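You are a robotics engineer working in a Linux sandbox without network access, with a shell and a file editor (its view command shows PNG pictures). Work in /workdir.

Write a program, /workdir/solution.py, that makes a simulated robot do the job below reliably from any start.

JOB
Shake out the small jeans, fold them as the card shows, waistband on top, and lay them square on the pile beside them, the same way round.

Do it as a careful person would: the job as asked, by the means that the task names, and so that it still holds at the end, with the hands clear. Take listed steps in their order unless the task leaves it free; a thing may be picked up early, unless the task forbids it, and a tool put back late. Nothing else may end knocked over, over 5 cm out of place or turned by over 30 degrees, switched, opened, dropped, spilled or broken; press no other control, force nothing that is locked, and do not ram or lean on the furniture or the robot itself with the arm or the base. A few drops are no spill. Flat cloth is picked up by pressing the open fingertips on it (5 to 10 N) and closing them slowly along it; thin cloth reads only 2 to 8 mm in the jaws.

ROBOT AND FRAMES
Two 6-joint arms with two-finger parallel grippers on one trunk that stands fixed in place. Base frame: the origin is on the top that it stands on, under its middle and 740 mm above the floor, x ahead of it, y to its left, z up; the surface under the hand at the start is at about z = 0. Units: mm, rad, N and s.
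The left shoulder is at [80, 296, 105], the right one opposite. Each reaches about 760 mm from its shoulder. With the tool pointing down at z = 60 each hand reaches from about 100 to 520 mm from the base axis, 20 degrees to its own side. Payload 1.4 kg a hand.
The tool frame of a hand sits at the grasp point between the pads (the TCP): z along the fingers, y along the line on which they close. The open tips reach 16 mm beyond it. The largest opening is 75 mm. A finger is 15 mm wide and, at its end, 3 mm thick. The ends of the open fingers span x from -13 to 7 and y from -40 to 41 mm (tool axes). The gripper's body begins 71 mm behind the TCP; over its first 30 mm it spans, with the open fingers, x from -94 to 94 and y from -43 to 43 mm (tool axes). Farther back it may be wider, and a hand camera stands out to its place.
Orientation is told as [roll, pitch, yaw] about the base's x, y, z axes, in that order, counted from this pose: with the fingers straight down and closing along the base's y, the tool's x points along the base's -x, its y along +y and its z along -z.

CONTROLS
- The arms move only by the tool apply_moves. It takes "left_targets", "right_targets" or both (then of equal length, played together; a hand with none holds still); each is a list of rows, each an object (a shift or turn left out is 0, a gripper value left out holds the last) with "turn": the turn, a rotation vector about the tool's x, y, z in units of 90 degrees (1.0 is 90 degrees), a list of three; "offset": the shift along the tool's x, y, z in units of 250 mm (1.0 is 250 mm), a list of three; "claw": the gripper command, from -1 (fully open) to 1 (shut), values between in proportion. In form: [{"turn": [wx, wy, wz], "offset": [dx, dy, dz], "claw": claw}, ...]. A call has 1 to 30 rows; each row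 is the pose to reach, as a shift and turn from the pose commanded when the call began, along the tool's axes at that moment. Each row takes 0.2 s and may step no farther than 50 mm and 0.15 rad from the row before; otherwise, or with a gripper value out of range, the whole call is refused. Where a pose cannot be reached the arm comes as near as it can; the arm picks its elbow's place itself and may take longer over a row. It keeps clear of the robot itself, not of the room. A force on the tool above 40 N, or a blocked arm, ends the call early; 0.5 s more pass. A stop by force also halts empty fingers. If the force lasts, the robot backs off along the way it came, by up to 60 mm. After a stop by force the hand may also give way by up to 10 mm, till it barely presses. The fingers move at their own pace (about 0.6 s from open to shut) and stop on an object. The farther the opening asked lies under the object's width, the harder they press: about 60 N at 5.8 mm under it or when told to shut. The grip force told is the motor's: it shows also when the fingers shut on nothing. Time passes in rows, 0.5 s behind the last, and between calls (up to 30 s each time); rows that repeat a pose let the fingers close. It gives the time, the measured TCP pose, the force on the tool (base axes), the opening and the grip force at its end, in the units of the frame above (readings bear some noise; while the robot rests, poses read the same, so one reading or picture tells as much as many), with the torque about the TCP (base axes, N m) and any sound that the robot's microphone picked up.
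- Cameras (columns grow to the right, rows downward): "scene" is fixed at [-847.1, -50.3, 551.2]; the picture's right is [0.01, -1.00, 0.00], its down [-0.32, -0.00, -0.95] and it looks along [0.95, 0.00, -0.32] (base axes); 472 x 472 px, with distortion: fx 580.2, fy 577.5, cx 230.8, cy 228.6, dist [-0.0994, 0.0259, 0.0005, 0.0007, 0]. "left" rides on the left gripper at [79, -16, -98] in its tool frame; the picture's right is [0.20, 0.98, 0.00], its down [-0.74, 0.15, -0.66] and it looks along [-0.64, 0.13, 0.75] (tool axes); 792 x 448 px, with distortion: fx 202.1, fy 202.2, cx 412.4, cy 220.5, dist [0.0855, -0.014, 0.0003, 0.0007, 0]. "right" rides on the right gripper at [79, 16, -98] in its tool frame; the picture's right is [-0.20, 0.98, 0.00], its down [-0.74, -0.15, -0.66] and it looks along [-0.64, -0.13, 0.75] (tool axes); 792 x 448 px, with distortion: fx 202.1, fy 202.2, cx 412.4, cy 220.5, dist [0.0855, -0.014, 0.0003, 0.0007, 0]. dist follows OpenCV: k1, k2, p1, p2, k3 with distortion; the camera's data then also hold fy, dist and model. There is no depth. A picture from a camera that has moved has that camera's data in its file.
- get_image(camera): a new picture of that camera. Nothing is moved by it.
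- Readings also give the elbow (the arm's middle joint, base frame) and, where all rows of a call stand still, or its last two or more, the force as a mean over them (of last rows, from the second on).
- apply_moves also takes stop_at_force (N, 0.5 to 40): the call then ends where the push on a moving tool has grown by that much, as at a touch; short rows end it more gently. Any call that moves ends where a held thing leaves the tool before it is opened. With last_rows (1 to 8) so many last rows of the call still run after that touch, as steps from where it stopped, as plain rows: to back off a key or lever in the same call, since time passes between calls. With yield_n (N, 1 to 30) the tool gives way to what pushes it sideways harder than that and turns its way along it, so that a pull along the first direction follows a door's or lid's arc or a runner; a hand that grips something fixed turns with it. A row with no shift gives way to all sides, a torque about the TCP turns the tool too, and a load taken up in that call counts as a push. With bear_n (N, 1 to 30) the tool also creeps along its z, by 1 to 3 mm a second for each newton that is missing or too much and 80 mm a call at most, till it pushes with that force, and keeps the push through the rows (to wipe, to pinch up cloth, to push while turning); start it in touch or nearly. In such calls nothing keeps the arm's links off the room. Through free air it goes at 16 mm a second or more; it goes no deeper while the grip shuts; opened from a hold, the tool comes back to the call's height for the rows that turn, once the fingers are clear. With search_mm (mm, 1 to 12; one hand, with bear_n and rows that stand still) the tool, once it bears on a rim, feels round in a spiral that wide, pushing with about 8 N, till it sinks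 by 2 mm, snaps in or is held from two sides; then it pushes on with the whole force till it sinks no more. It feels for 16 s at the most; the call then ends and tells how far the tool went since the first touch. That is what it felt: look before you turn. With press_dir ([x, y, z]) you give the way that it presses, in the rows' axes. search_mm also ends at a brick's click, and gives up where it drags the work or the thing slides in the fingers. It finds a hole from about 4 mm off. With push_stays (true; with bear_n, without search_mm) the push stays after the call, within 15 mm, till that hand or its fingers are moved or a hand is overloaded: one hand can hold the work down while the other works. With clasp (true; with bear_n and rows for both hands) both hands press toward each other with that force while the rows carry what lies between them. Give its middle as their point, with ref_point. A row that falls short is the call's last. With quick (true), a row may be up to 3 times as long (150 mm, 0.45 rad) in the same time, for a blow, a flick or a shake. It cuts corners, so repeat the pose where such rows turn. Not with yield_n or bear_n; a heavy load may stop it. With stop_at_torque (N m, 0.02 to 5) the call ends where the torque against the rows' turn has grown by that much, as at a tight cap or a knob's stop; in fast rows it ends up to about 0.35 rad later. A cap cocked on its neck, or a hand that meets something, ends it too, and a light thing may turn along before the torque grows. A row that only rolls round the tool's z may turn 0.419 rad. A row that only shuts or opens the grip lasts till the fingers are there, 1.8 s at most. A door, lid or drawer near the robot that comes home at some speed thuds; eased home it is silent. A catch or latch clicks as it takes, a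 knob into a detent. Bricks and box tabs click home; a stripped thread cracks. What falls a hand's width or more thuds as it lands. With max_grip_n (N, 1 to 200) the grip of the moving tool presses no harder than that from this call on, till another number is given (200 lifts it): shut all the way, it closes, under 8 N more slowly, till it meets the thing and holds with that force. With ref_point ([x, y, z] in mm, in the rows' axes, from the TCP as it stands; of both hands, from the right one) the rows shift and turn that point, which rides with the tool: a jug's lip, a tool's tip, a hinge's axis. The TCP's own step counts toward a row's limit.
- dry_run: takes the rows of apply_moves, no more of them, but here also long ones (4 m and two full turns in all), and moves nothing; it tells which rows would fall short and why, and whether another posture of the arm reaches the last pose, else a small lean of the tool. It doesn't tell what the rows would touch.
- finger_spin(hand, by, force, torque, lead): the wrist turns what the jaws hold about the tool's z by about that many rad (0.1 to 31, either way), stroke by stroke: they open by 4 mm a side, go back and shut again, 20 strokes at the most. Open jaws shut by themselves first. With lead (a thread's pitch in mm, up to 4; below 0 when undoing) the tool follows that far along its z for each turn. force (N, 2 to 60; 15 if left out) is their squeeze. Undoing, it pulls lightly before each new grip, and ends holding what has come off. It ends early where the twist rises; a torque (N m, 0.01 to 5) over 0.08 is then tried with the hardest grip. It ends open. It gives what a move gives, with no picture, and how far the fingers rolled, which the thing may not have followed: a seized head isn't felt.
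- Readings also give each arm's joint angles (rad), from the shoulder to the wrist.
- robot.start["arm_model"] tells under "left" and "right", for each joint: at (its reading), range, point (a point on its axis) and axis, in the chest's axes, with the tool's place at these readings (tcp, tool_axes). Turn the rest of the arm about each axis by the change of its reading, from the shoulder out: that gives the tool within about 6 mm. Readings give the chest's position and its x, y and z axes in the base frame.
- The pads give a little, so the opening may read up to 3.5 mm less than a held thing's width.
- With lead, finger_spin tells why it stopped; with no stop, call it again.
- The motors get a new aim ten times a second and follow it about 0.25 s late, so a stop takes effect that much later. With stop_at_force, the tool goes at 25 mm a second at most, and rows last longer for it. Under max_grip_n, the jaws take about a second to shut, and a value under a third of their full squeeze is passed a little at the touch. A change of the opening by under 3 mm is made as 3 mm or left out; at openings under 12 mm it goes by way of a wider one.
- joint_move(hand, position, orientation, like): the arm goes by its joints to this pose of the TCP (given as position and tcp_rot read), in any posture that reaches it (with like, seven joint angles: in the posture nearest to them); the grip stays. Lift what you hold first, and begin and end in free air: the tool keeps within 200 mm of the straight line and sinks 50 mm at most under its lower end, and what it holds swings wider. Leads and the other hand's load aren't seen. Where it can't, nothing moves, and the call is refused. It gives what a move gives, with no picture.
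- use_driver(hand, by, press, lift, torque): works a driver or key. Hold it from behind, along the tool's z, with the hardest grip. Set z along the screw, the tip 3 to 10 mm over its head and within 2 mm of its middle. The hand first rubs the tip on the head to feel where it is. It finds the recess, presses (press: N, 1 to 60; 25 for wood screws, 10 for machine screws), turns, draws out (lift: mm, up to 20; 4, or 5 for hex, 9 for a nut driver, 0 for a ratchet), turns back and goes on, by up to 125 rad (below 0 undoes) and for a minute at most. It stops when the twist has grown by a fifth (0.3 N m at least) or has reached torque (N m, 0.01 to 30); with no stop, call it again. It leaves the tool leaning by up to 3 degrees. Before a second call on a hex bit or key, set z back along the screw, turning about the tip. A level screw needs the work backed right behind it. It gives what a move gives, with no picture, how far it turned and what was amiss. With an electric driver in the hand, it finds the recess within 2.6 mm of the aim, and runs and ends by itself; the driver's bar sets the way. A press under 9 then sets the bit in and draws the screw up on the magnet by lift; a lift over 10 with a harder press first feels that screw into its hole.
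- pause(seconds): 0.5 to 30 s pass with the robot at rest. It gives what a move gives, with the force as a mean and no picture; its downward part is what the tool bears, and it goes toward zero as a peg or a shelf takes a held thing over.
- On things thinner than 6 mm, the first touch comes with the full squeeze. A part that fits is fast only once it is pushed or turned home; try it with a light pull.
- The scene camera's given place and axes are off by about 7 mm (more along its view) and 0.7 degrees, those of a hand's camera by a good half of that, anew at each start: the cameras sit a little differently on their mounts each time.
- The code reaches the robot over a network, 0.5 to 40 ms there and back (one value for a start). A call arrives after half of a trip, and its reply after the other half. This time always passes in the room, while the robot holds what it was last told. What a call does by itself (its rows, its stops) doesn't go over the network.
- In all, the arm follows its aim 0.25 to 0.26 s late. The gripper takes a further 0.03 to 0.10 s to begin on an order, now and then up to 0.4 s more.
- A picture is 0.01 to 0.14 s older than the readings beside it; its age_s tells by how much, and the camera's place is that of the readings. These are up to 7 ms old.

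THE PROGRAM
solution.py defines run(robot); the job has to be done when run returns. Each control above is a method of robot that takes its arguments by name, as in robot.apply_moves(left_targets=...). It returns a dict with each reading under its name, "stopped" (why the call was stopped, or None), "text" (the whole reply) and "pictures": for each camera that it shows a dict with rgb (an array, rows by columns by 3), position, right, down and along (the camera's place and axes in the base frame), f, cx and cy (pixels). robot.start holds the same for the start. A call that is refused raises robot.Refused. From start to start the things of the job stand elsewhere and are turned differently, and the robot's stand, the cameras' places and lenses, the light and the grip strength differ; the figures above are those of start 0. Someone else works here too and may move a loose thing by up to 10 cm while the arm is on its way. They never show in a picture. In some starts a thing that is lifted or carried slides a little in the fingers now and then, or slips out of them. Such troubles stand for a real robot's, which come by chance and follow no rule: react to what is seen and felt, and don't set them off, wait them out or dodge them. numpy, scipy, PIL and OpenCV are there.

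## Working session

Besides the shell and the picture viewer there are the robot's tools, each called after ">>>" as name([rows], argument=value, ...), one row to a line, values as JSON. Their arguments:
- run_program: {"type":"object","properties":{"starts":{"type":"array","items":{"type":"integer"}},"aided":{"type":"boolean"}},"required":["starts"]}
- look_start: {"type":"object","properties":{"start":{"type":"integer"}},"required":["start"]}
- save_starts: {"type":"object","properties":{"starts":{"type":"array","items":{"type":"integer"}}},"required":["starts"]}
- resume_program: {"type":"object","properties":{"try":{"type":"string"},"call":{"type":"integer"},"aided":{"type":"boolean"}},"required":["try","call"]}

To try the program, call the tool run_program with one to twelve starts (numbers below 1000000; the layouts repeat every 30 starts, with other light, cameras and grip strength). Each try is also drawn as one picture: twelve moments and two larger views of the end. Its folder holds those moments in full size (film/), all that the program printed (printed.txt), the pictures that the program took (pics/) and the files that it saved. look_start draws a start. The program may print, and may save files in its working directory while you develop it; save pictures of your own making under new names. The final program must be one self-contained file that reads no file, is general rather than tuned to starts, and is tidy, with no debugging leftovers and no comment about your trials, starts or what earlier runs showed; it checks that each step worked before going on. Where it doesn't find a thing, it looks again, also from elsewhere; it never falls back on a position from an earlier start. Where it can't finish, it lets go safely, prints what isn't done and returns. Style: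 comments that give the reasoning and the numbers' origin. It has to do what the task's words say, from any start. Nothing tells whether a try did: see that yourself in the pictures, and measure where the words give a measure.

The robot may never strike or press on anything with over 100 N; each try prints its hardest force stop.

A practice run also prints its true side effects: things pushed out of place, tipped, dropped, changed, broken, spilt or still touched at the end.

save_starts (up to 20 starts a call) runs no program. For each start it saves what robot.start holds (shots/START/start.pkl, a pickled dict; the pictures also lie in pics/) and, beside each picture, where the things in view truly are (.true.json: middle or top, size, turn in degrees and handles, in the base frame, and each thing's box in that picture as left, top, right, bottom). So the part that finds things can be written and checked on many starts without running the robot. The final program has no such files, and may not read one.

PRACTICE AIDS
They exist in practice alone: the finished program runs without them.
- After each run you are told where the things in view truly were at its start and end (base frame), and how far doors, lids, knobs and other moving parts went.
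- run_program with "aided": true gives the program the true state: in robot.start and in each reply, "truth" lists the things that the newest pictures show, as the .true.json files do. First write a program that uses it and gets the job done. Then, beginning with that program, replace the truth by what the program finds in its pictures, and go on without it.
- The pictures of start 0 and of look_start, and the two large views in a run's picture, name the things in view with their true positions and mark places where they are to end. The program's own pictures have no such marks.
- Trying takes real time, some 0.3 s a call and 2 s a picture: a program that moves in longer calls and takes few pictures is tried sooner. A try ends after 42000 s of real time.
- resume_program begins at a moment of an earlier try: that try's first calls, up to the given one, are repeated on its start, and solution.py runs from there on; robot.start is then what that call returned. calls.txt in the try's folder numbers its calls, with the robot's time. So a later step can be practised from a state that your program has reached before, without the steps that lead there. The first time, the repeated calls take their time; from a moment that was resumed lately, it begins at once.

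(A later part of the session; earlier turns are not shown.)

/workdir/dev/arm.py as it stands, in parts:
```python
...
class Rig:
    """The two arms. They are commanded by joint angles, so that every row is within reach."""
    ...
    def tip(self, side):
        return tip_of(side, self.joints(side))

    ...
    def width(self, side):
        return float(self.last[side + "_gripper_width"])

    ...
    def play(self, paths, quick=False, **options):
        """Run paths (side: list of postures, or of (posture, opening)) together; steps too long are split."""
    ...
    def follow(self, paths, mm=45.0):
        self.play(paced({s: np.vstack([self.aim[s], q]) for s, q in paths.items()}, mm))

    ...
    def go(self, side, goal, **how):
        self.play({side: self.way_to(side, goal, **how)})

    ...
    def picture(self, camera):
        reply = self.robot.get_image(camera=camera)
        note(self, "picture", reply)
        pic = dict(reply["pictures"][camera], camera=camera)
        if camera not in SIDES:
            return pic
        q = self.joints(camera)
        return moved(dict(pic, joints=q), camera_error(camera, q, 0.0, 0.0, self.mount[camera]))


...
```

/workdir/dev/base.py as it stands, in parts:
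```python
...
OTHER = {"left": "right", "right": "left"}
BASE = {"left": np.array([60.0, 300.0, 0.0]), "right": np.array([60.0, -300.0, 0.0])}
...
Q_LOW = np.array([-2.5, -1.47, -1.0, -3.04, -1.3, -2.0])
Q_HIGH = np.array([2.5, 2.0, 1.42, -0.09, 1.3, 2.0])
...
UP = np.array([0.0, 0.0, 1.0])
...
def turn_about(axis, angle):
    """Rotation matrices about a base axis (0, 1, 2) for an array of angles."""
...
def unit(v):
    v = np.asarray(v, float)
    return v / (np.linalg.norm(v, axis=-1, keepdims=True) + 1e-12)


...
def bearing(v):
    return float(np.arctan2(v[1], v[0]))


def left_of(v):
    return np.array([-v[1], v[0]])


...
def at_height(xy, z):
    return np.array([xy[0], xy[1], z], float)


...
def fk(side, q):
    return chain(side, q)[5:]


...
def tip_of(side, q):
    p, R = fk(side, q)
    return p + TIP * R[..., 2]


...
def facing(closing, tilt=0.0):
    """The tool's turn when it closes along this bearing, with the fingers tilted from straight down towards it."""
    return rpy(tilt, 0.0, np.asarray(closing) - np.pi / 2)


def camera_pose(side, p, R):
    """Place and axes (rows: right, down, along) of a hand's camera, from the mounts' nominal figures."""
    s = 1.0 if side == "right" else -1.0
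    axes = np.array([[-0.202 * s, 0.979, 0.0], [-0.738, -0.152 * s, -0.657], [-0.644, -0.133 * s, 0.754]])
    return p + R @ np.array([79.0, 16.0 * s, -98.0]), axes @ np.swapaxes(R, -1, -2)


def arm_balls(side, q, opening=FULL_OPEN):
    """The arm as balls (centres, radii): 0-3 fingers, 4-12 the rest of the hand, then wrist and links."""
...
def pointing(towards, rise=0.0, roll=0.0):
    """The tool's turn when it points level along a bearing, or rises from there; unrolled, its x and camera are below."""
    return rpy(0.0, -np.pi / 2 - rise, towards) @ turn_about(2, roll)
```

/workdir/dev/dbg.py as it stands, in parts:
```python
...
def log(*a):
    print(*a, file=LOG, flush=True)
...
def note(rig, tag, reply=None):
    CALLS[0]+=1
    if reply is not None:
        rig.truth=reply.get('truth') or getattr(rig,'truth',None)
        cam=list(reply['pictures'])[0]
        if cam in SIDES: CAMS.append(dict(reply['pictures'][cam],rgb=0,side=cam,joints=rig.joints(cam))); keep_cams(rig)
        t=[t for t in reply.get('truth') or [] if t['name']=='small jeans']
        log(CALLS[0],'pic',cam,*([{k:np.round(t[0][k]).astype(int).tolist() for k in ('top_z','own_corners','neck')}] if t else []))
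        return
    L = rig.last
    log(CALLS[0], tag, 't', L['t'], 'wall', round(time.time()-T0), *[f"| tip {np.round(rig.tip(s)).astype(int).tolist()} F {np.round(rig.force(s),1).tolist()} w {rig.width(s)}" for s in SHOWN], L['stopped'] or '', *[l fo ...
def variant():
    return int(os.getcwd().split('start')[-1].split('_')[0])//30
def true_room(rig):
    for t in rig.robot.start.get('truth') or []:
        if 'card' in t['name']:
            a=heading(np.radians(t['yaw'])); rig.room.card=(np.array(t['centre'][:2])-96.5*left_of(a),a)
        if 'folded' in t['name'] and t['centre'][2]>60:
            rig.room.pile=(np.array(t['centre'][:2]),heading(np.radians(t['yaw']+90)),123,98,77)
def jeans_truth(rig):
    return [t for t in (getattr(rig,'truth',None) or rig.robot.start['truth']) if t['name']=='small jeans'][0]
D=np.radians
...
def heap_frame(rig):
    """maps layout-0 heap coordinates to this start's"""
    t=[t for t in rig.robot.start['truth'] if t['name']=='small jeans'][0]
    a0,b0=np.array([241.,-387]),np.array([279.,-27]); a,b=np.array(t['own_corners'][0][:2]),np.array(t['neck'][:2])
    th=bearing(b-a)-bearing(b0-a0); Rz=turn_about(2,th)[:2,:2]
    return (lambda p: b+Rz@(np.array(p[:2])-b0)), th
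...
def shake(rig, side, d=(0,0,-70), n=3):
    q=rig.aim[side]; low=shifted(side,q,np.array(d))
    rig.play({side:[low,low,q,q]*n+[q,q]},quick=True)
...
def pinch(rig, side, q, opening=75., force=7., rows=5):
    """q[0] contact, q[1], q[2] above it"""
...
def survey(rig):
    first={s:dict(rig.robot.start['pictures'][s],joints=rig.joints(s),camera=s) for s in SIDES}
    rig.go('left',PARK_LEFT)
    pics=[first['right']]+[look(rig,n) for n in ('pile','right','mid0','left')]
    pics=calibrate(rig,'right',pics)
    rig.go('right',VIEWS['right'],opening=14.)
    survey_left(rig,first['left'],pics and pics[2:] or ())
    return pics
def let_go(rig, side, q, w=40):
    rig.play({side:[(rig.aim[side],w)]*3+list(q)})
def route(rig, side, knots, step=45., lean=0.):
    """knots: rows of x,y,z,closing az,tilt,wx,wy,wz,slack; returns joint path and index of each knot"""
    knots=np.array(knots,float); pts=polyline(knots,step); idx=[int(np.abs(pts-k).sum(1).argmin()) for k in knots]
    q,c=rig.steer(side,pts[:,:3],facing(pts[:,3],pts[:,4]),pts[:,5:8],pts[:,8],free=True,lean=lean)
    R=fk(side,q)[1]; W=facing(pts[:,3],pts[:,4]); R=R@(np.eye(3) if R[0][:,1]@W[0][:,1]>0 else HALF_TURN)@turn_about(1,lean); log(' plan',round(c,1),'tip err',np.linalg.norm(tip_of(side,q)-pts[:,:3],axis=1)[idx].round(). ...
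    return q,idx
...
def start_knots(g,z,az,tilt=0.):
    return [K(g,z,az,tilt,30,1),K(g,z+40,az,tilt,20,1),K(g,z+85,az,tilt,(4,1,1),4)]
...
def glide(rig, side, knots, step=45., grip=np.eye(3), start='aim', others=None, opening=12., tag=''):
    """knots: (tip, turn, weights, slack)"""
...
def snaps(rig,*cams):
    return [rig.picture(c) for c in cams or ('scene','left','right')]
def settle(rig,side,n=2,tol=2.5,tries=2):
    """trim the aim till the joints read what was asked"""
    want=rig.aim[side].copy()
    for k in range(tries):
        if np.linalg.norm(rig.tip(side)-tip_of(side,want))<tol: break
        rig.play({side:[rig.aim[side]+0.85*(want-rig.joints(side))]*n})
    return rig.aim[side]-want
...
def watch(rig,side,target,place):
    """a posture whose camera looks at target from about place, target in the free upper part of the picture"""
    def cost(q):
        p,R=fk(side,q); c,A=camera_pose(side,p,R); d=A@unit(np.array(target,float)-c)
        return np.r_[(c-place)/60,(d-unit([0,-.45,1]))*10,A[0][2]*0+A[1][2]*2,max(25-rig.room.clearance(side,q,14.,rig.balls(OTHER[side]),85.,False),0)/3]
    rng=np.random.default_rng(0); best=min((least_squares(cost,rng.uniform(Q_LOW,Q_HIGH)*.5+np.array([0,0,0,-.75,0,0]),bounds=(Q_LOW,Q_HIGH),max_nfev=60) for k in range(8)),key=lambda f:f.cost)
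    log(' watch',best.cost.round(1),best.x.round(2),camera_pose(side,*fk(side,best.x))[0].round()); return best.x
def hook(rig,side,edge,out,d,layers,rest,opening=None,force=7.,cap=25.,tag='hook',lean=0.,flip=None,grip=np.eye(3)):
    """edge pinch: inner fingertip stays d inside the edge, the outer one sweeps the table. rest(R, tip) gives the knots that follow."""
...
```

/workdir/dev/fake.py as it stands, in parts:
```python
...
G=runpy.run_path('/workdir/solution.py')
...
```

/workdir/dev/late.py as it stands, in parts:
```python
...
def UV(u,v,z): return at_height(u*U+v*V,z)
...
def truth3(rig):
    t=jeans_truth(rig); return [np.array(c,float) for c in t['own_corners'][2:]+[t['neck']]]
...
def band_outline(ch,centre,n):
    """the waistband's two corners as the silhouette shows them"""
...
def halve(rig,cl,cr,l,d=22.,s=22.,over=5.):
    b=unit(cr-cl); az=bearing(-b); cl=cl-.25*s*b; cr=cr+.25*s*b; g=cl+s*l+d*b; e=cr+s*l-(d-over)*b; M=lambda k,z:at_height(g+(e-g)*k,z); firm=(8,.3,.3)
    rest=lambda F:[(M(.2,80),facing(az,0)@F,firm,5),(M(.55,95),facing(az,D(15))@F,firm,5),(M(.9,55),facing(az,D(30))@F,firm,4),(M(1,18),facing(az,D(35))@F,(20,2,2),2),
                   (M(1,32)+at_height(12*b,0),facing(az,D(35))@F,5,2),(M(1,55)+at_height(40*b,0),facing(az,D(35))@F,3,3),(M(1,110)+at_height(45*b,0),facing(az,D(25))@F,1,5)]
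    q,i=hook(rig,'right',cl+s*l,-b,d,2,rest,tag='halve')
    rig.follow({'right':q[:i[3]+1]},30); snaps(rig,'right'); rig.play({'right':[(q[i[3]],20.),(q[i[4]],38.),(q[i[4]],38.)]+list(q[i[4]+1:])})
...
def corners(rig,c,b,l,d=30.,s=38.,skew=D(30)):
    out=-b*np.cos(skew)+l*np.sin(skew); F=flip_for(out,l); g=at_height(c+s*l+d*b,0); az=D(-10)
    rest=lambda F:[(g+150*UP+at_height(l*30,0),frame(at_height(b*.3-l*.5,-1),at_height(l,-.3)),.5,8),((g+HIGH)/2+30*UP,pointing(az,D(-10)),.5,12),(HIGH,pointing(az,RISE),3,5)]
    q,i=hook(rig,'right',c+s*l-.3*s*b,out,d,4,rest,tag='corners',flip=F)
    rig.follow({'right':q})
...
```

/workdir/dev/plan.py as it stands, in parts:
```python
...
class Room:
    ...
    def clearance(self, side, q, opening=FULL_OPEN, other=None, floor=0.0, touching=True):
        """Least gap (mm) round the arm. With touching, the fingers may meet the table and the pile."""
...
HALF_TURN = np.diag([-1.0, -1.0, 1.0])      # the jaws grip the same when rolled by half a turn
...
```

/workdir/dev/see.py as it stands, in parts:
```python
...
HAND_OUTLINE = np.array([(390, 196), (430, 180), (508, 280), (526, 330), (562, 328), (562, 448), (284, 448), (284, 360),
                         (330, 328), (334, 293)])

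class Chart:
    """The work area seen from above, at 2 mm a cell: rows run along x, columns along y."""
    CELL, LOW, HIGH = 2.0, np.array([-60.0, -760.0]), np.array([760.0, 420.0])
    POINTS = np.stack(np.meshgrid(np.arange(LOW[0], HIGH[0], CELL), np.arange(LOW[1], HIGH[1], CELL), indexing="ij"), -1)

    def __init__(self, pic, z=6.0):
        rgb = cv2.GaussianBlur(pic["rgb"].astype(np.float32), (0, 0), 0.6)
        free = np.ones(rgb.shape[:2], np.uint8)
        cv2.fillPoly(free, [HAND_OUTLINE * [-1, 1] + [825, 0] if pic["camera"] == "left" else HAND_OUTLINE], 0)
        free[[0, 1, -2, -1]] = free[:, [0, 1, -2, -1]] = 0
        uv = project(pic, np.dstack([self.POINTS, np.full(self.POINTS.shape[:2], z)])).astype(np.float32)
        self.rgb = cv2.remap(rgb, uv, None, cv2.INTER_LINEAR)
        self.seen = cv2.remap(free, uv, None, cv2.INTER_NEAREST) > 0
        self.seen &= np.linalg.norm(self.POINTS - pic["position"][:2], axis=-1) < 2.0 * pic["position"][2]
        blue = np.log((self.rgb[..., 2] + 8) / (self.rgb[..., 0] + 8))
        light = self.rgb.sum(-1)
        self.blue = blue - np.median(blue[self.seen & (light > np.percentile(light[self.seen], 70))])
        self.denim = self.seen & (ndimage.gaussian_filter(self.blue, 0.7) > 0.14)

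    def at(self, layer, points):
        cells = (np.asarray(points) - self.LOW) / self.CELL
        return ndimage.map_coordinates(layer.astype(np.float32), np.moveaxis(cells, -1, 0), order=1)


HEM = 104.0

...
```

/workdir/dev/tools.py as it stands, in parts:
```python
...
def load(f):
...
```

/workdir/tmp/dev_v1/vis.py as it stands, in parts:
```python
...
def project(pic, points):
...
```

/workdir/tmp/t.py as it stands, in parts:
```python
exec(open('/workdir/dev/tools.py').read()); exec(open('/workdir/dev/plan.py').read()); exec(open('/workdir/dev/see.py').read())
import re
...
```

View /workdir/tmp/a.png

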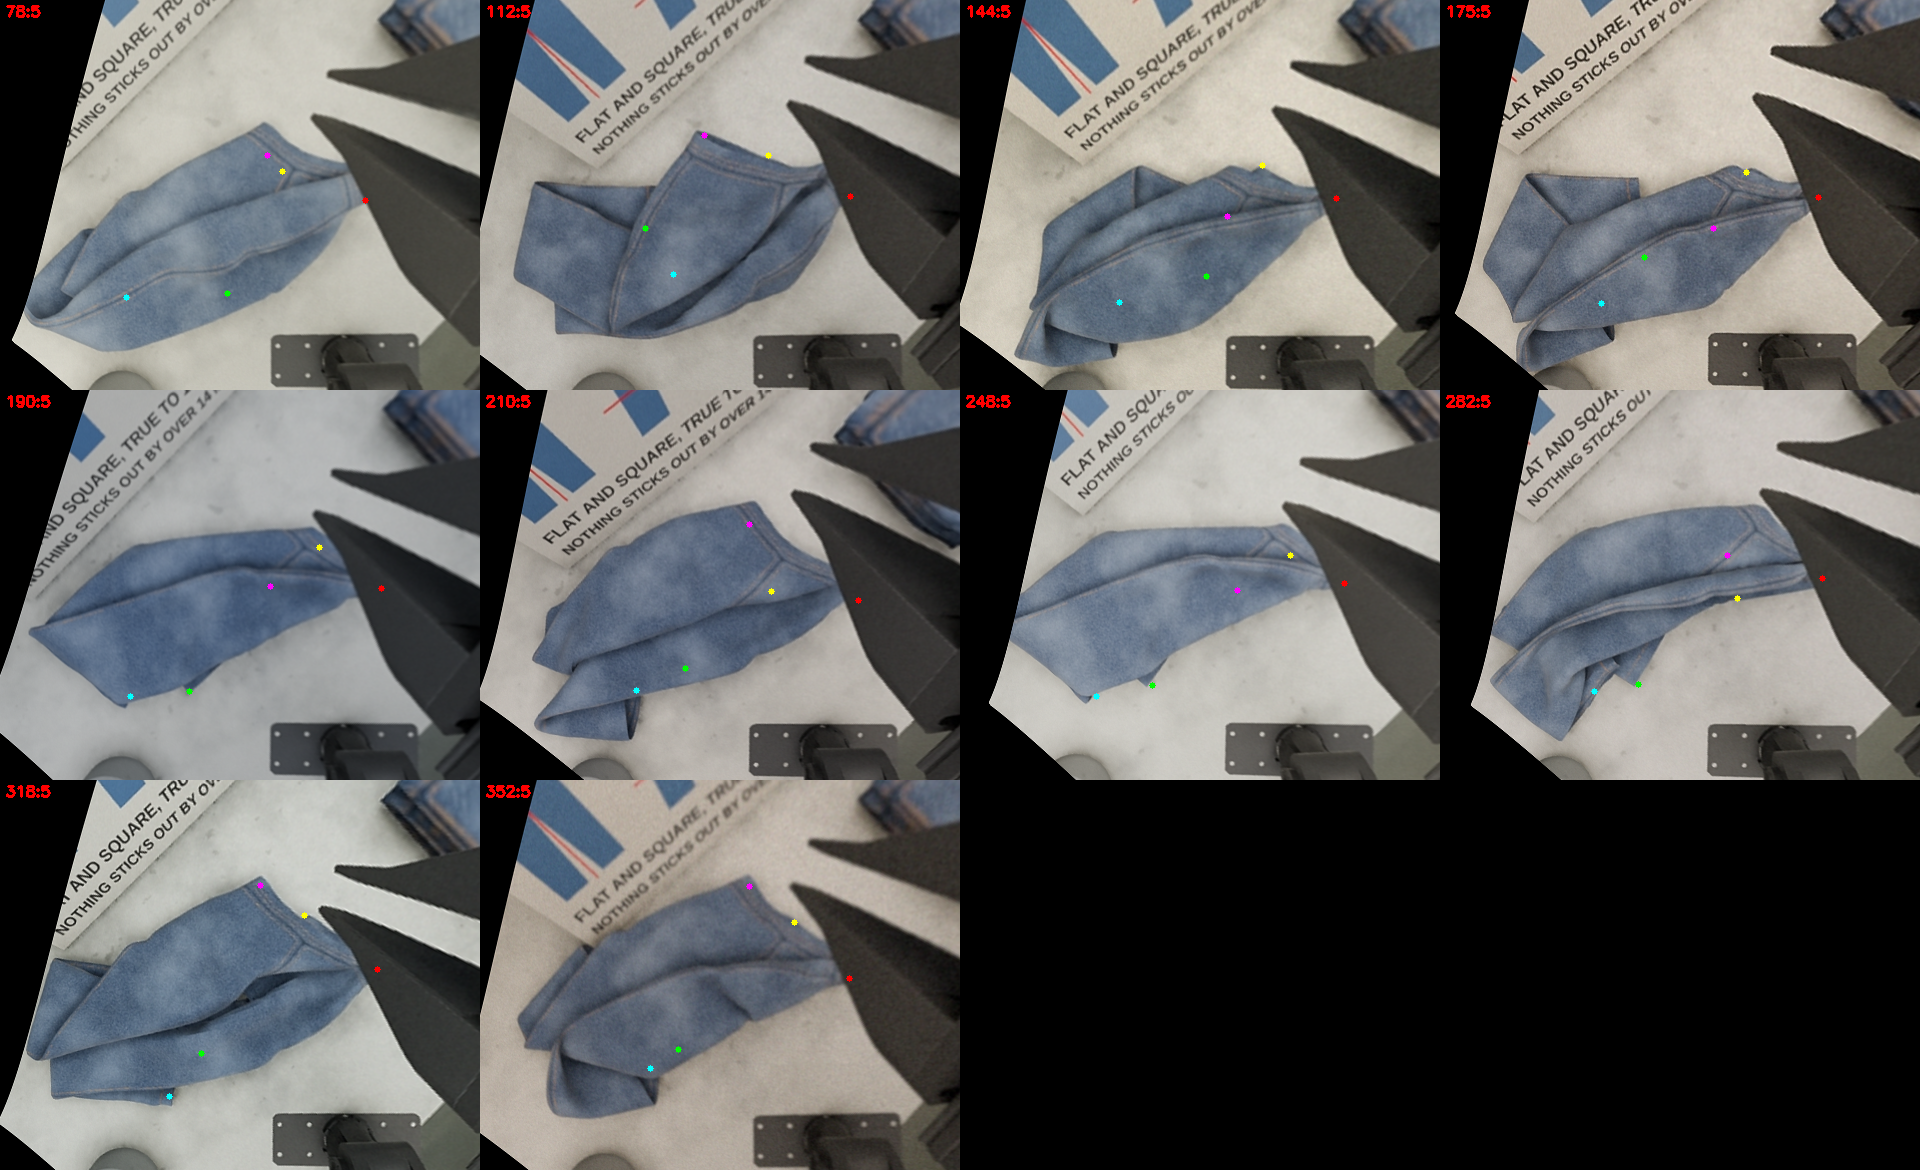

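```bash
cd /workdir
cat > dev/view.py <<'E'

def viewpoint(rig, side, points, opening=14.0, avoid=(), floor=110.0):
    """A posture from which the hand's camera sees all these points, from as near and as steeply as it can."""
    lens, points, other = rig.robot.start["pictures"][side], np.asarray(points, float), rig.balls(OTHER[side])
    free = ndimage.distance_transform_edt(np.pad(unhidden(side, lens["rgb"].shape), 1))

    def merit(q):
        place, axes = camera_pose(side, *fk(side, q))
        sight = points - place[:, None]
        far = np.linalg.norm(sight, axis=-1)
        uv = project(dict(lens, position=0, right=[1, 0, 0], down=[0, 1, 0], along=[0, 0, 1]), sight @ np.swapaxes(axes, 1, 2))
        margin = ndimage.map_coordinates(free, [uv[..., 1], uv[..., 0]], order=0)
        balls, radii = arm_balls(side, q)
        balls = balls[:, None, 16:] - place[:, None, None]
        along = np.clip((balls * sight[:, :, None]).sum(-1) / far[..., None] ** 2, 0, 1)
        hidden = (np.linalg.norm(balls - along[..., None] * sight[:, :, None], axis=-1) < radii[16:]).any(-1)
        sharp = (-sight[..., 2] / far) ** 2 * 400 / np.maximum(far, 220)
        value = (np.clip(margin / 20, 0, 1) * ~hidden * (3 + sharp)).mean(-1) - 0.1 * abs(q - rig.aim[side]).max(-1)
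        for taken in avoid:
            value -= np.maximum(1 - np.linalg.norm(place - taken, axis=-1) / 120, 0)
        return np.where(rig.room.clearance(side, q, opening, other, floor, False) > 22, value, -9)

    rng = np.random.default_rng(0)
    q = rng.uniform([-1.0, -1.2, -1.0, -1.6, -1.2, -1.95], [1.0, 0.8, 1.0, -0.12, 1.2, 1.95], (2500, 6))
    q[:, 0] += bearing(points.mean(0) - BASE[side])
    for spread in (0.3, 0.2, 0.1, 0.0):
        best = q[np.argsort(-merit(q))[:12]]
        q = np.vstack([best, np.clip(np.repeat(best, 50, 0) + rng.normal(0, spread, (600, 6)), Q_LOW + 0.03, Q_HIGH - 0.03)])
    log(' view', best[0].round(2), merit(best[:1]).round(2), camera_pose(side, *fk(side, best[0]))[0].round())
    return best[0]
E
python3 - <<'E'
import re
s=open('/workdir/dev/see.py').read()
s=s.replace('''class Chart:''','''def unhidden(side, shape):
    """Where a hand's picture shows the room."""
    free = np.ones(shape[:2], np.uint8)
    cv2.fillPoly(free, [HAND_OUTLINE * [-1, 1] + [825, 0] if side == "left" else HAND_OUTLINE], 0)
    free[[0, 1, -2, -1]] = free[:, [0, 1, -2, -1]] = 0
    return free


class Chart:''')
s=s.replace('''        free = np.ones(rgb.shape[:2], np.uint8)
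        cv2.fillPoly(free, [HAND_OUTLINE * [-1, 1] + [825, 0] if pic["camera"] == "left" else HAND_OUTLINE], 0)
        free[[0, 1, -2, -1]] = free[:, [0, 1, -2, -1]] = 0
        uv''','''        free = unhidden(pic["camera"], rgb.shape)
        uv''')
s=s[:s.index('HEM = 104.0')]
open('/workdir/dev/see.py','w').write(s)
E
cat > dev/e12.py <<'E'

side='right'; loose=(.6,.1,.2)
def peel(rig,H,th):
    g=H([317,-105]); a=th+D(102); c=H([190,-90]); e=H([215,-400])
    q,i=route(rig,side,start_knots(g,6,a)+[K(c,300,a,0,loose,10),K((c+e)/2,220,a-.6,0,loose,15),K(e,45,a-1.2,0,loose,10),K(e,130,a-1.2,0,loose,15)])
    pinch(rig,side,q); rig.follow({side:q[:i[-2]+1]},40); let_go(rig,side,q[i[-2]+1:],50)
def see(rig,c,b,hl,hw,z=5.):
    pts=[at_height(c+i*hl*b+j*hw*left_of(b),z) for i in(-1,0,1) for j in(-1,0,1)]
    rig.go('right',viewpoint(rig,'right',pts),opening=14.); return rig.picture('right')
def edge_fit(ch,c,w,n,lo,hi):
    pts=ch.POINTS[ch.denim]; s,t=(pts-c)@w,(pts-c)@n; keep=(t>-40)&(t<30); s,t=s[keep],t[keep]
    bins=np.arange(lo,hi,5.); top=np.array([t[abs(s-x)<2.5].max(initial=-70) for x in bins]); ok=top>-70
    if ok.sum()<5: return c,w,n
    f=least_squares(lambda x:x[0]+x[1]*bins[ok]-top[ok],[0,0],loss='soft_l1',f_scale=1.5).x; log(' edge',f.round(2),top.round())
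    return c+f[0]*n,unit(w+f[1]*n),unit(n-f[1]*w)
def band_of(rig,fake):
    t=jeans_truth(rig); c=np.array(t['own_corners'][2][:2]); neck=np.array(t['neck'][:2]); w=unit(neck-c); n=-left_of(w)
    w=unit(neck+14*n-c); n=-left_of(w); pic=see(rig,c+70*w-30*n,w,110,60)
    return (c,w,n) if fake else edge_fit(Chart(pic,5.),c,w,n,15,111)
TOP=UV(140,85,665)
def lay_knots(kind,F):
    A=lambda u,v,z,az,tilt,w=(6,.5,.5),sl=6:(UV(u,v,z),facing(D(az),D(tilt))@F,w,sl)
    end=[A(445,30,17,-45,-30,(20,2,2),2)]
    if kind==0: k=[A(170,90,480,25,80,.5,12),A(200,75,280,-20,50),A(310,45,150,-45,15),A(400,30,55,-45,-15)]
    if kind==1: k=[A(170,90,480,25,80,.5,12),A(200,75,280,-20,50),A(290,40,150,-45,15),A(340,85,80,-45,-10),A(395,-15,45,-45,-20)]
    if kind==2: k=[A(170,90,480,25,70,.5,12),A(190,75,260,-20,10),A(310,45,140,-45,-40),A(400,30,55,-45,-40)]
    if kind==3: k=[A(130,90,450,25,80,.5,12),A(140,75,220,-20,40),A(230,55,90,-45,10),A(330,35,35,-45,-25)]
    return k+end
def spread(rig,c,w,n,s,d,kinds,fake):
    az=bearing(n); g=at_height(c+s*w,0); keep={}
    def rest(F):
        return [(g*.7+TOP*.3+30*UP,facing(az,D(30))@F,.5,10),(g*.35+TOP*.65+20*UP,facing((az+D(45))/2,D(75))@F,.5,12),(TOP,facing(D(45),D(100))@F,2,6)]+lay_knots(kinds[0],F)
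    q,i=hook(rig,side,c+s*w,n,d,2,rest,tag='centre',cap=15.)
    F=np.eye(3) if fk(side,q[0])[1][:2,1]@n>0 else HALF_TURN; qt=q[i[2]]
    if rig.width(side)<1: return False
    rig.follow({side:q[:i[2]+1]})
    for j,kind in enumerate(kinds):
        if j:
            qq,_=glide(rig,side,[(UV(420,40,120),facing(D(-45),D(10))@F,.5,8),(UV(290,100,400),facing(D(0),D(70))@F,.5,12),(TOP,facing(D(45),D(100))@F,2,6)],tag='up'); rig.follow({side:qq})
        shake(rig,side,n=2 if j==0 else 1); snaps(rig,'scene','left'); B,A,N=truth3(rig); r=rig.tip(side); log('HANG',[(k-r).round() for k in (B,A,N)],np.linalg.norm(A-B).round())
        qq,ii=glide(rig,side,[(TOP,facing(D(45),D(100))@F,2,6)]+lay_knots(kind,F),tag='lay')
        rig.follow({side:qq[:ii[3]+1]},40); snaps(rig,'left'); rig.follow({side:qq[ii[3]:]},32); snaps(rig,'left','scene')
        B,A,N=truth3(rig); log('LAY',kind,np.linalg.norm(A-B).round(),[np.round([k[:2]@U,k[:2]@V,k[2]]).tolist() for k in (B,A,N)])
        if j and (np.linalg.norm(A-B)>210 or fake): break
    p,R=tip_of(side,rig.aim[side]),fk(side,rig.aim[side])[1]
    qq,_=glide(rig,side,[(p+UV(20,0,22),R,3,3),(p+UV(25,0,100),R,.5,6)],tag='off'); rig.play({side:[(rig.aim[side],38.)]+list(qq)})
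    return True
def zlays(rig,variants,w=-5.,below=28.,lean=RISE,length=608.):
    m,v=rig.room.pile[:2]; top=rig.room.pile[4]; u=-left_of(v); az=bearing(u); T=lambda t,z,s=0:at_height(m+v*t+u*(w+s),top+z); hang=length-below; rad=230-below
    C=lambda roll=0:pointing(az,0,D(roll)); W=(4,20,4); G=turn_about(1,lean)
    rig.go('left',watch(rig,'left',(430,-420,300),np.array([190,20,470.])),opening=14.); shake(rig,'right',n=2); snaps(rig,'scene','left')
    arc=lambda a:(T(-112+rad*np.sin(D(a)),24+rad*np.cos(D(a))),pointing(az,D(-22*a/90),D(-a*.9)),(3,6,3),1.5)
    for j,(dip,turn,drop) in enumerate(variants):
        r=tip_of('right',rig.aim['right'])
        K=[(r+10*UP,pointing(D(-10)),.3,8)] if j==0 else [(arc(50)[0]+30*UP,arc(50)[1],.5,8),(T(-20,330),C(),1,8),(T(-60,hang+30),C(),1,8)]
        K+=[(T(-180,hang+20),C(),W,3),(T(-175,hang-dip),C(),W,2),(T(-50,hang-dip-8),C(),W,2),(T(turn,hang-105),C(),W,2),(T(turn-15,hang-105-drop),C(),W,2),(T(-125,rad+22),C(10),W,2),arc(15),arc(40),arc(65),arc(86)]
        back=-(K[-1][1]@G.T)[:,2]
        K+=[(K[-1][0]+back*70+8*UP,K[-1][1],(5,2,2),2),(K[-1][0]+back*100+90*UP,K[-1][1],.3,5)]
        q,i=glide(rig,'right',K,tag='zlay',grip=G); i=i[-12:]
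        def tell(tag):
            snaps(rig,'left'); t=jeans_truth(rig); P=lambda k:np.round([(np.array(k[:2])-m)@v,(np.array(k[:2])-m)@u,k[2]-top]).astype(int).tolist()
            log('Z',j,tag,'tip',P(rig.tip('right')),[P(k) for k in t['own_corners']+[t['neck']]],t.get('size'),t.get('yaw'))
        rig.follow({'right':q[:i[0]+1]},40); off=settle(rig,'right',tries=1); tell('hang')
        rig.follow({'right':q[i[0]:i[3]+1]+off},28); tell('hem')
        fade=np.linspace(1,.6,i[5]-i[3]+1)[:,None]; rig.follow({'right':q[i[3]:i[5]+1]+off*fade},30); tell('mid')
        fade=np.linspace(.6,.2,i[9]-i[5]+1)[:,None]; rig.follow({'right':q[i[5]:i[9]+1]+off*fade},28); tell('end'); snaps(rig,'right')
    rig.play({'right':[(rig.aim['right'],35.)]}); rig.follow({'right':q[i[9]:]+off*.2},25); tell('free')
@guarded
def run(robot):
    rig = Rig(robot); true_room(rig); N=variant()%12; fake='fake' in os.getcwd()
    survey(rig); H,th=heap_frame(rig)
    peel(rig,H,th); c,w,n=band_of(rig,fake)
    rig.go('left',watch(rig,'left',(280,-180,200),np.array([230,260,430.])),opening=14.)
    if not spread(rig,c,w,n,*[(105,18),(115,20),(95,16)][N//4],[(N+k)%4 for k in range(3)],fake): return
    pic=see(rig,UV(400,30,0)[:2],V,170,100)
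    B,A,neck=truth3(rig); log('BAND',np.linalg.norm(A-B).round())
    if fake: cl,cr,n=UV(455,147,0)[:2],UV(455,-87,0)[:2],U
    else: cl,cr,n=band_outline(Chart(pic,5.),(A+B)[:2]/2,-left_of(unit((A-B)[:2])))
    log('OUTLINE',cl.round(),cr.round(),np.linalg.norm(cl-cr).round(),np.degrees(bearing(n)).round())
    if np.linalg.norm(cl-cr)<190: return
    halve(rig,cl,cr,-n); see(rig,cr+50*left_of(n)-50*n,n,110,110); B,A,neck=truth3(rig); log('HALVED',((A-B)[:2]@left_of(n)).round(),((A-B)[:2]@n).round())
    corners(rig,cr,left_of(n),-n)
    Z=[(35,110,45),(15,110,45),(35,95,70)]; zlays(rig,[Z[N%3],Z[(N+1)%3]])
    m,v=rig.room.pile[:2]; see(rig,m,v,150,125,100.); snaps(rig,'scene'); log('END',jeans_truth(rig))
E
bash dev/mk.sh base.py plan.py arm.py vis.py see.py view.py cal.py dbg.py late.py e12.py; for s in 8 112; do (python3 dev/fake.py $s; cat tmp/fake_start$s/log.txt | grep -v "move t\|pic " | cut -c1-330 > tmp/f$s.txt; tail -1 <(grep "move t" tmp/fake_start$s/log.txt) >> tmp/f$s.txt) & done; wait; cat tmp/f8.txt
```

```text
calibration right 500 0.02 [-0. -0.  0. -0. -0.  0.] [ 0. -0.  0.] [-0.  0. -0.] [-0.  0. -0. -0.  0. -0.]
calibration left 489 0.08 [-0.  -0.1  0.1 -0.1  0.   0. ] [ 2.7 -2.6  9.5] [ 2.7 -2.6  9.5] [ 0.1 -0.  -0.2  0.  -0.  -0. ]
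 plan 3.2 tip err [0, 0, 0, 0, 3, 0, 0] x err [0, 0, 2, 19, 24, 2, 6] tilt [0, 0, 1, 34, 18, -7, -2]
  hover err [-0.  0.  0.] dq [ 0. -0.  0. -0. -0.  0.]
  contact err [ 0.3 -1.6 -9.4]
HELD 8.0 err [  0.3  -2.  -11.9]
 view [ 0.36 -0.28  0.71 -1.14 -0.52  1.32] [4.16] [225. -88. 246.]
 watch 0.6 [-1.31 -0.68  0.15 -0.47 -0.21  1.66] [226. 207. 430.]
 plan centre right 31.4 tip err [0, 0, 0, 0, 0, 0, 0, 0, 0, 1, 0, 0, 0] axes err [[12, 10, 6], [11, 11, 5], [10, 11, 5], [10, 10, 4], [11, 10, 4], [25, 22, 14], [11, 5, 11], [6, 6, 3], [13, 6, 14], [46, 40, 51], [26, 36, 38], [5, 15, 15], [2, 2, 2]]
 plan centre right 10.3 tip err [0, 0, 0, 0, 0, 0, 0, 0, 0, 1, 0, 0, 0] axes err [[3, 4, 5], [0, 1, 1], [1, 2, 2], [1, 3, 3], [1, 4, 4], [10, 5, 10], [7, 2, 7], [7, 5, 5], [4, 1, 4], [27, 9, 29], [2, 5, 5], [2, 1, 2], [1, 11, 11]]
  contact err [ -1.1   1.3 -12.7]
HELD 8.0 err [  3.2   2.  -14.9]
HANG [array([ 142., -114., -657.]), array([  47.,  -43., -663.]), array([ 129.,  -19., -662.])] 119.0
 plan lay right 7.6 tip err [0, 0, 1, 0, 0, 0] axes err [[5, 3, 4], [4, 1, 4], [27, 9, 29], [2, 5, 5], [2, 1, 2], [1, 11, 11]]
LAY 0 119.0 [[321.0, 105.0, 8.0], [204.0, 88.0, 2.0], [245.0, 163.0, 3.0]]
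 plan up right 2.7 tip err [0, 0, 0] axes err [[5, 12, 11], [7, 2, 7], [4, 2, 3]]
HANG [array([ 142., -114., -657.]), array([  47.,  -43., -663.]), array([ 129.,  -19., -662.])] 119.0
 plan lay right 7.7 tip err [0, 0, 1, 0, 0, 0, 0] axes err [[4, 3, 3], [4, 1, 4], [27, 9, 29], [2, 5, 5], [1, 5, 5], [4, 2, 4], [1, 7, 7]]
LAY 1 119.0 [[321.0, 105.0, 8.0], [204.0, 88.0, 2.0], [245.0, 163.0, 3.0]]
 plan off right 0.2 tip err [0, 0] axes err [[1, 2, 2], [7, 9, 12]]
 view [-0.48 -0.29  0.31 -0.5  -0.66  1.24] [3.64] [ 295. -268.  353.]
BAND 119.0
OUTLINE [ 426. -218.] [ 260. -383.] 234.0 -45.0
 plan halve right 3.5 tip err [0, 0, 0, 0, 0, 0, 0, 0, 0, 0, 0, 0] axes err [[1, 4, 4], [0, 0, 0], [1, 2, 2], [1, 3, 3], [2, 9, 9], [1, 8, 8], [1, 5, 6], [1, 8, 8], [1, 7, 7], [2, 3, 3], [2, 5, 4], [5, 3, 6]]
 plan halve right 16.2 tip err [0, 0, 0, 0, 0, 0, 0, 0, 0, 0, 0, 0] axes err [[1, 4, 4], [0, 0, 0], [1, 2, 2], [1, 2, 2], [3, 6, 7], [1, 14, 14], [5, 26, 26], [12, 44, 44], [18, 43, 44], [29, 31, 31], [34, 36, 35], [35, 29, 29]]
  contact err [  2.   -2.2 -14.2]
HELD 8.0 err [ 11.6   2.7 -19.3]
 view [-0.59 -0.08  0.25 -0.48 -0.67  1.08] [3.86] [ 322. -315.  320.]
HALVED -17.0 -117.0
 plan corners right 3.3 tip err [0, 0, 0, 0, 0, 0, 0, 0] axes err [[2, 3, 3], [0, 0, 0], [0, 1, 1], [0, 1, 1], [3, 2, 3], [3, 3, 3], [10, 7, 11], [3, 2, 3]]
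  contact err [-8.2 -0.9 -7. ]
HELD 8.0 err [-15.7   1.2 -12.6]
 watch 0.0 [-0.67 -0.06 -0.17 -0.99  0.68 -1.39] [190.  20. 470.]
 plan zlay right 4.9 tip err [0, 0, 0, 0, 0, 0, 0, 0, 0, 0, 0, 0, 0] axes err [[0, 5, 5], [7, 0, 7], [3, 1, 3], [1, 0, 1], [3, 2, 3], [0, 0, 1], [3, 2, 4], [2, 2, 1], [0, 1, 1], [2, 2, 2], [8, 7, 4], [3, 3, 4], [4, 7, 6]]
Z 0 hang tip [-180, -5, 600] [[-140, -283, -67], [107, -413, -72], [95, -418, -69], [78, -535, -75], [153, -494, -74]] None None
Z 0 hem tip [110, -5, 475] [[-140, -283, -67], [107, -413, -72], [95, -418, -69], [78, -535, -75], [153, -494, -74]] None None
Z 0 mid tip [-125, -5, 224] [[-140, -283, -67], [107, -413, -72], [95, -418, -69], [78, -535, -75], [153, -494, -74]] None None
Z 0 end tip [90, -5, 38] [[-140, -283, -67], [107, -413, -72], [95, -418, -69], [78, -535, -75], [153, -494, -74]] None None
 plan zlay right 6.0 tip err [0, 0, 1, 0, 0, 0, 0, 0, 0, 0, 0, 0, 0, 0, 0] axes err [[12, 11, 5], [9, 6, 7], [13, 5, 14], [6, 1, 6], [1, 1, 2], [2, 0, 2], [2, 2, 3], [0, 0, 1], [3, 2, 4], [2, 2, 1], [0, 1, 1], [2, 2, 2], [8, 7, 4], [3, 3, 4], [4, 7, 6]]
Z 1 hang tip [-180, -5, 600] [[-140, -283, -67], [107, -413, -72], [95, -418, -69], [78, -535, -75], [153, -494, -74]] None None
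Z 1 hem tip [110, -5, 475] [[-140, -283, -67], [107, -413, -72], [95, -418, -69], [78, -535, -75], [153, -494, -74]] None None
Z 1 mid tip [-125, -5, 224] [[-140, -283, -67], [107, -413, -72], [95, -418, -69], [78, -535, -75], [153, -494, -74]] None None
Z 1 end tip [90, -5, 38] [[-140, -283, -67], [107, -413, -72], [95, -418, -69], [78, -535, -75], [153, -494, -74]] None None
Z 1 free tip [36, -88, 147] [[-140, -283, -67], [107, -413, -72], [95, -418, -69], [78, -535, -75], [153, -494, -74]] None None
 view [ 0.22  0.29 -0.92 -0.22  0.89 -1.69] [3.39] [ 355. -370.  535.]
END {'name': 'small jeans', 'centre': [217.0, -124.0, 19.0], 'corners': [[65.0, -23.0, 20.0], [230.0, -415.0, 10.0], [328.0, -378.0, 9.0], [272.0, -9.0, 30.0]], 'top_z': 74.0, 'own_corners': [[230.0, -415.0, 10.0], [313.0, -148.0, 5.0], [301.0, -153.0, 8.0], [206.0, -82.0, 2.0]], 'lies_open': 0.39, 'neck': [288.0, -58.0, 3.0], '
95 move t 156.0 wall 32 | tip [465, -384, 451] F [-1.0, -0.4, 0.3] w 14.0 
```

```bash
cd /workdir; python3 - <<'E'
import json
for t in json.load(open('shots/0/pics/000_scene.true.json'))['things']: print(t)
E
grep -h "END" runs/017_start112/log.txt | cut -c1-900; cat runs/017_start112/printed.txt | tail -5; grep -n "plan" tmp/f112.txt | cut -c1-60; grep -c "Traceback" tmp/f112.txt; grep -h "lies_open" -r runs/*/log.txt | head -3 | cut -c1-200; ls runs/012_start112/pics | head -20
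```

```text
{'name': 'small jeans', 'centre': [211.0, -97.0, 19.0], 'corners': [[54.0, -6.0, 20.0], [241.0, -387.0, 9.0], [337.0, -345.0, 9.0], [260.0, 21.0, 30.0]], 'top_z': 74.0, 'own_corners': [[241.0, -387.0, 9.0], [308.0, -116.0, 5.0], [297.0, -121.0, 8.0], [198.0, -57.0, 2.0]], 'lies_open': 0.39, 'neck': [279.0, -27.0, 3.0], 'box': [185, 274, 358, 343]}
{'name': 'folded small jeans', 'centre': [459.0, -445.0, 64.0], 'size': [186.0, 241.0, 26.0], 'yaw': -45.0, 'tilt': 0, 'foot_top_z': [52.0, 77.0], 'box': [343, 225, 464, 266]}
{'name': 'folded small jeans', 'centre': [449.0, -448.0, 39.0], 'size': [186.0, 241.0, 26.0], 'yaw': -44.0, 'tilt': 0, 'foot_top_z': [24.0, 53.0], 'box': [344, 245, 464, 277]}
{'name': 'folded small jeans', 'centre': [460.0, -445.0, 13.0], 'size': [186.0, 241.0, 26.0], 'yaw': -46.0, 'tilt': 0, 'foot_top_z': [-1.0, 27.0], 'box': [342, 255, 462, 286]}
{'name': 'jeans folding card', 'centre': [509.0, -61.0, 133.0], 'size': [420.0, 193.0, 265.0], 'yaw': -51.0, 'tilt': 0, 'foot_top_z': [0.0, 265.0], 'box': [148, 141, 326, 295]}
crash
3: plan 2.8 tip err [0, 0, 0, 0, 1, 0, 0] x err [0, 0, 2, 17
9: plan centre right 54.2 tip err [0, 0, 0, 0, 0, 0, 0, 0, 0
10: plan centre right 25.9 tip err [0, 0, 0, 0, 0, 0, 0, 0, 
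14: plan lay right 6.2 tip err [0, 0, 0, 0, 0, 0] axes err [
16: plan up right 2.8 tip err [0, 0, 0] axes err [[5, 14, 13
18: plan lay right 7.6 tip err [0, 0, 1, 0, 0, 0] axes err [
20: plan off right 0.2 tip err [0, 0] axes err [[1, 1, 2], [
24: plan halve right 5.8 tip err [0, 0, 0, 0, 0, 0, 0, 0, 0,
25: plan halve right 18.1 tip err [0, 0, 0, 0, 0, 0, 0, 0, 0
30: plan corners right 3.3 tip err [0, 0, 0, 0, 0, 0, 0, 0] 
34: plan zlay right 4.8 tip err [0, 0, 0, 0, 0, 0, 0, 0, 0, 
39: plan zlay right 5.8 tip err [0, 0, 0, 0, 0, 0, 0, 0, 0, 
0
5 pic scene {'top_z': 643.0, 'own_corners': [[166.0, -25.0, 596.0], [355.0, -135.0, 2.0], [200.0, -72.0, 14.0], [177.0, 13.0, 85.0]], 'neck': [256.0, -9.0, 64.0], 'lies_open': 0.22}
7 pic scene {'top_z': 643.0, 'own_corners': [[164.0, -27.0, 595.0], [355.0, -135.0, 2.0], [200.0, -75.0, 14.0], [158.0, 21.0, 86.0]], 'neck': [241.0, 5.0, 63.0], 'lies_open': 0.22}
11 pic right {'top_z': 57.0, 'own_corners': [[330.0, -349.0, 54.0], [355.0, -135.0, 2.0], [194.0, -86.0, 12.0], [190.0, 12.0, 5.0]], 'neck': [267.0, -13.0, 5.0], 'lies_open': 0.38}
000_left.json
000_left.png
000_right.json
000_right.png
000_scene.json
000_scene.png
004_right.json
004_right.png
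006_right.json
006_right.png
009_right.json
009_right.png
011_right.json
011_right.png
020_right.json
020_right.png
029_scene.json
029_scene.png
031_scene.json
031_scene.png
```

```bash
cd /workdir; sed -i "s/for k in ('top_z','own_corners','neck')}\] if t else \[\]))/for k in ('top_z','own_corners','neck')}|{'open':t[0].get('lies_open')}] if t else []))/" dev/dbg.py; sed -i "s/t.get('size'),t.get('yaw'))/[P(k)[:2] for k in t['corners']],t['top_z']-top)/" dev/e12.py; bash dev/mk.sh base.py plan.py arm.py vis.py see.py view.py cal.py dbg.py late.py e12.py; for s in 190 210; do (python3 dev/fake.py $s; grep -c Traceback tmp/fake_start$s/log.txt; grep "plan centre\|plan halve\|plan corn\|view" tmp/fake_start$s/log.txt | cut -c1-130) & done; wait
```

```text
0
 view [ 0.39 -0.41  0.8  -1.19 -0.39  1.49] [4.14] [223. -81. 252.]
 plan centre right 24.3 tip err [0, 0, 0, 0, 0, 0, 0, 0, 0, 1, 0, 0, 0] axes err [[9, 7, 5], [8, 8, 4], [8, 8, 4], [7, 7, 3], [8, 
 plan centre right 9.6 tip err [0, 0, 0, 0, 0, 0, 0, 0, 0, 0, 0, 0, 0] axes err [[2, 4, 4], [0, 0, 0], [0, 1, 1], [0, 0, 0], [1, 3
 view [-0.48 -0.29  0.31 -0.5  -0.66  1.24] [3.64] [ 295. -268.  353.]
 plan halve right 3.5 tip err [0, 0, 0, 0, 0, 0, 0, 0, 0, 0, 0, 0] axes err [[1, 4, 4], [0, 0, 0], [1, 2, 2], [1, 3, 3], [2, 9, 9]
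 plan halve right 16.2 tip err [0, 0, 0, 0, 0, 0, 0, 0, 0, 0, 0, 0] axes err [[1, 4, 4], [0, 0, 0], [1, 2, 2], [1, 2, 2], [3, 6, 7
 view [-0.59 -0.08  0.25 -0.48 -0.67  1.08] [3.86] [ 322. -315.  320.]
 plan corners right 3.3 tip err [0, 0, 0, 0, 0, 0, 0, 0] axes err [[2, 3, 3], [0, 0, 0], [0, 1, 1], [0, 1, 1], [3, 2, 3], [3, 3, 3
 view [-0.49  0.26 -0.87 -0.26 -0.52  1.07] [3.42] [ 373. -315.  467.]
0
 view [ 0.62 -0.43  0.94 -1.54 -0.13  1.69] [4.13] [210. -35. 239.]
 plan centre right 42.1 tip err [0, 0, 0, 0, 0, 0, 0, 0, 0, 1, 0, 0, 0] axes err [[15, 13, 7], [14, 14, 5], [15, 14, 5], [15, 13, 
 plan centre right 20.6 tip err [0, 0, 0, 0, 0, 0, 0, 0, 0, 0, 0, 0, 0] axes err [[6, 10, 11], [6, 7, 9], [10, 13, 16], [9, 12, 14
 view [-0.48 -0.29  0.31 -0.5  -0.66  1.24] [3.65] [ 294. -268.  353.]
 plan halve right 6.5 tip err [0, 0, 0, 0, 0, 0, 0, 0, 0, 0, 0, 0] axes err [[0, 5, 5], [1, 3, 3], [1, 2, 2], [2, 11, 10], [7, 17,
 plan halve right 17.9 tip err [0, 0, 0, 0, 0, 0, 0, 0, 0, 0, 0, 0] axes err [[1, 4, 5], [0, 1, 1], [1, 0, 1], [2, 9, 9], [3, 9, 9
 view [-0.59 -0.08  0.25 -0.48 -0.67  1.08] [3.86] [ 322. -315.  320.]
 plan corners right 3.3 tip err [0, 0, 0, 0, 0, 0, 0, 0] axes err [[2, 3, 3], [0, 0, 0], [0, 1, 1], [0, 1, 1], [3, 2, 3], [3, 3, 3
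 view [-0.93  0.38 -0.97 -0.27 -0.99  1.3 ] [3.48] [ 332. -454.  515.]
```

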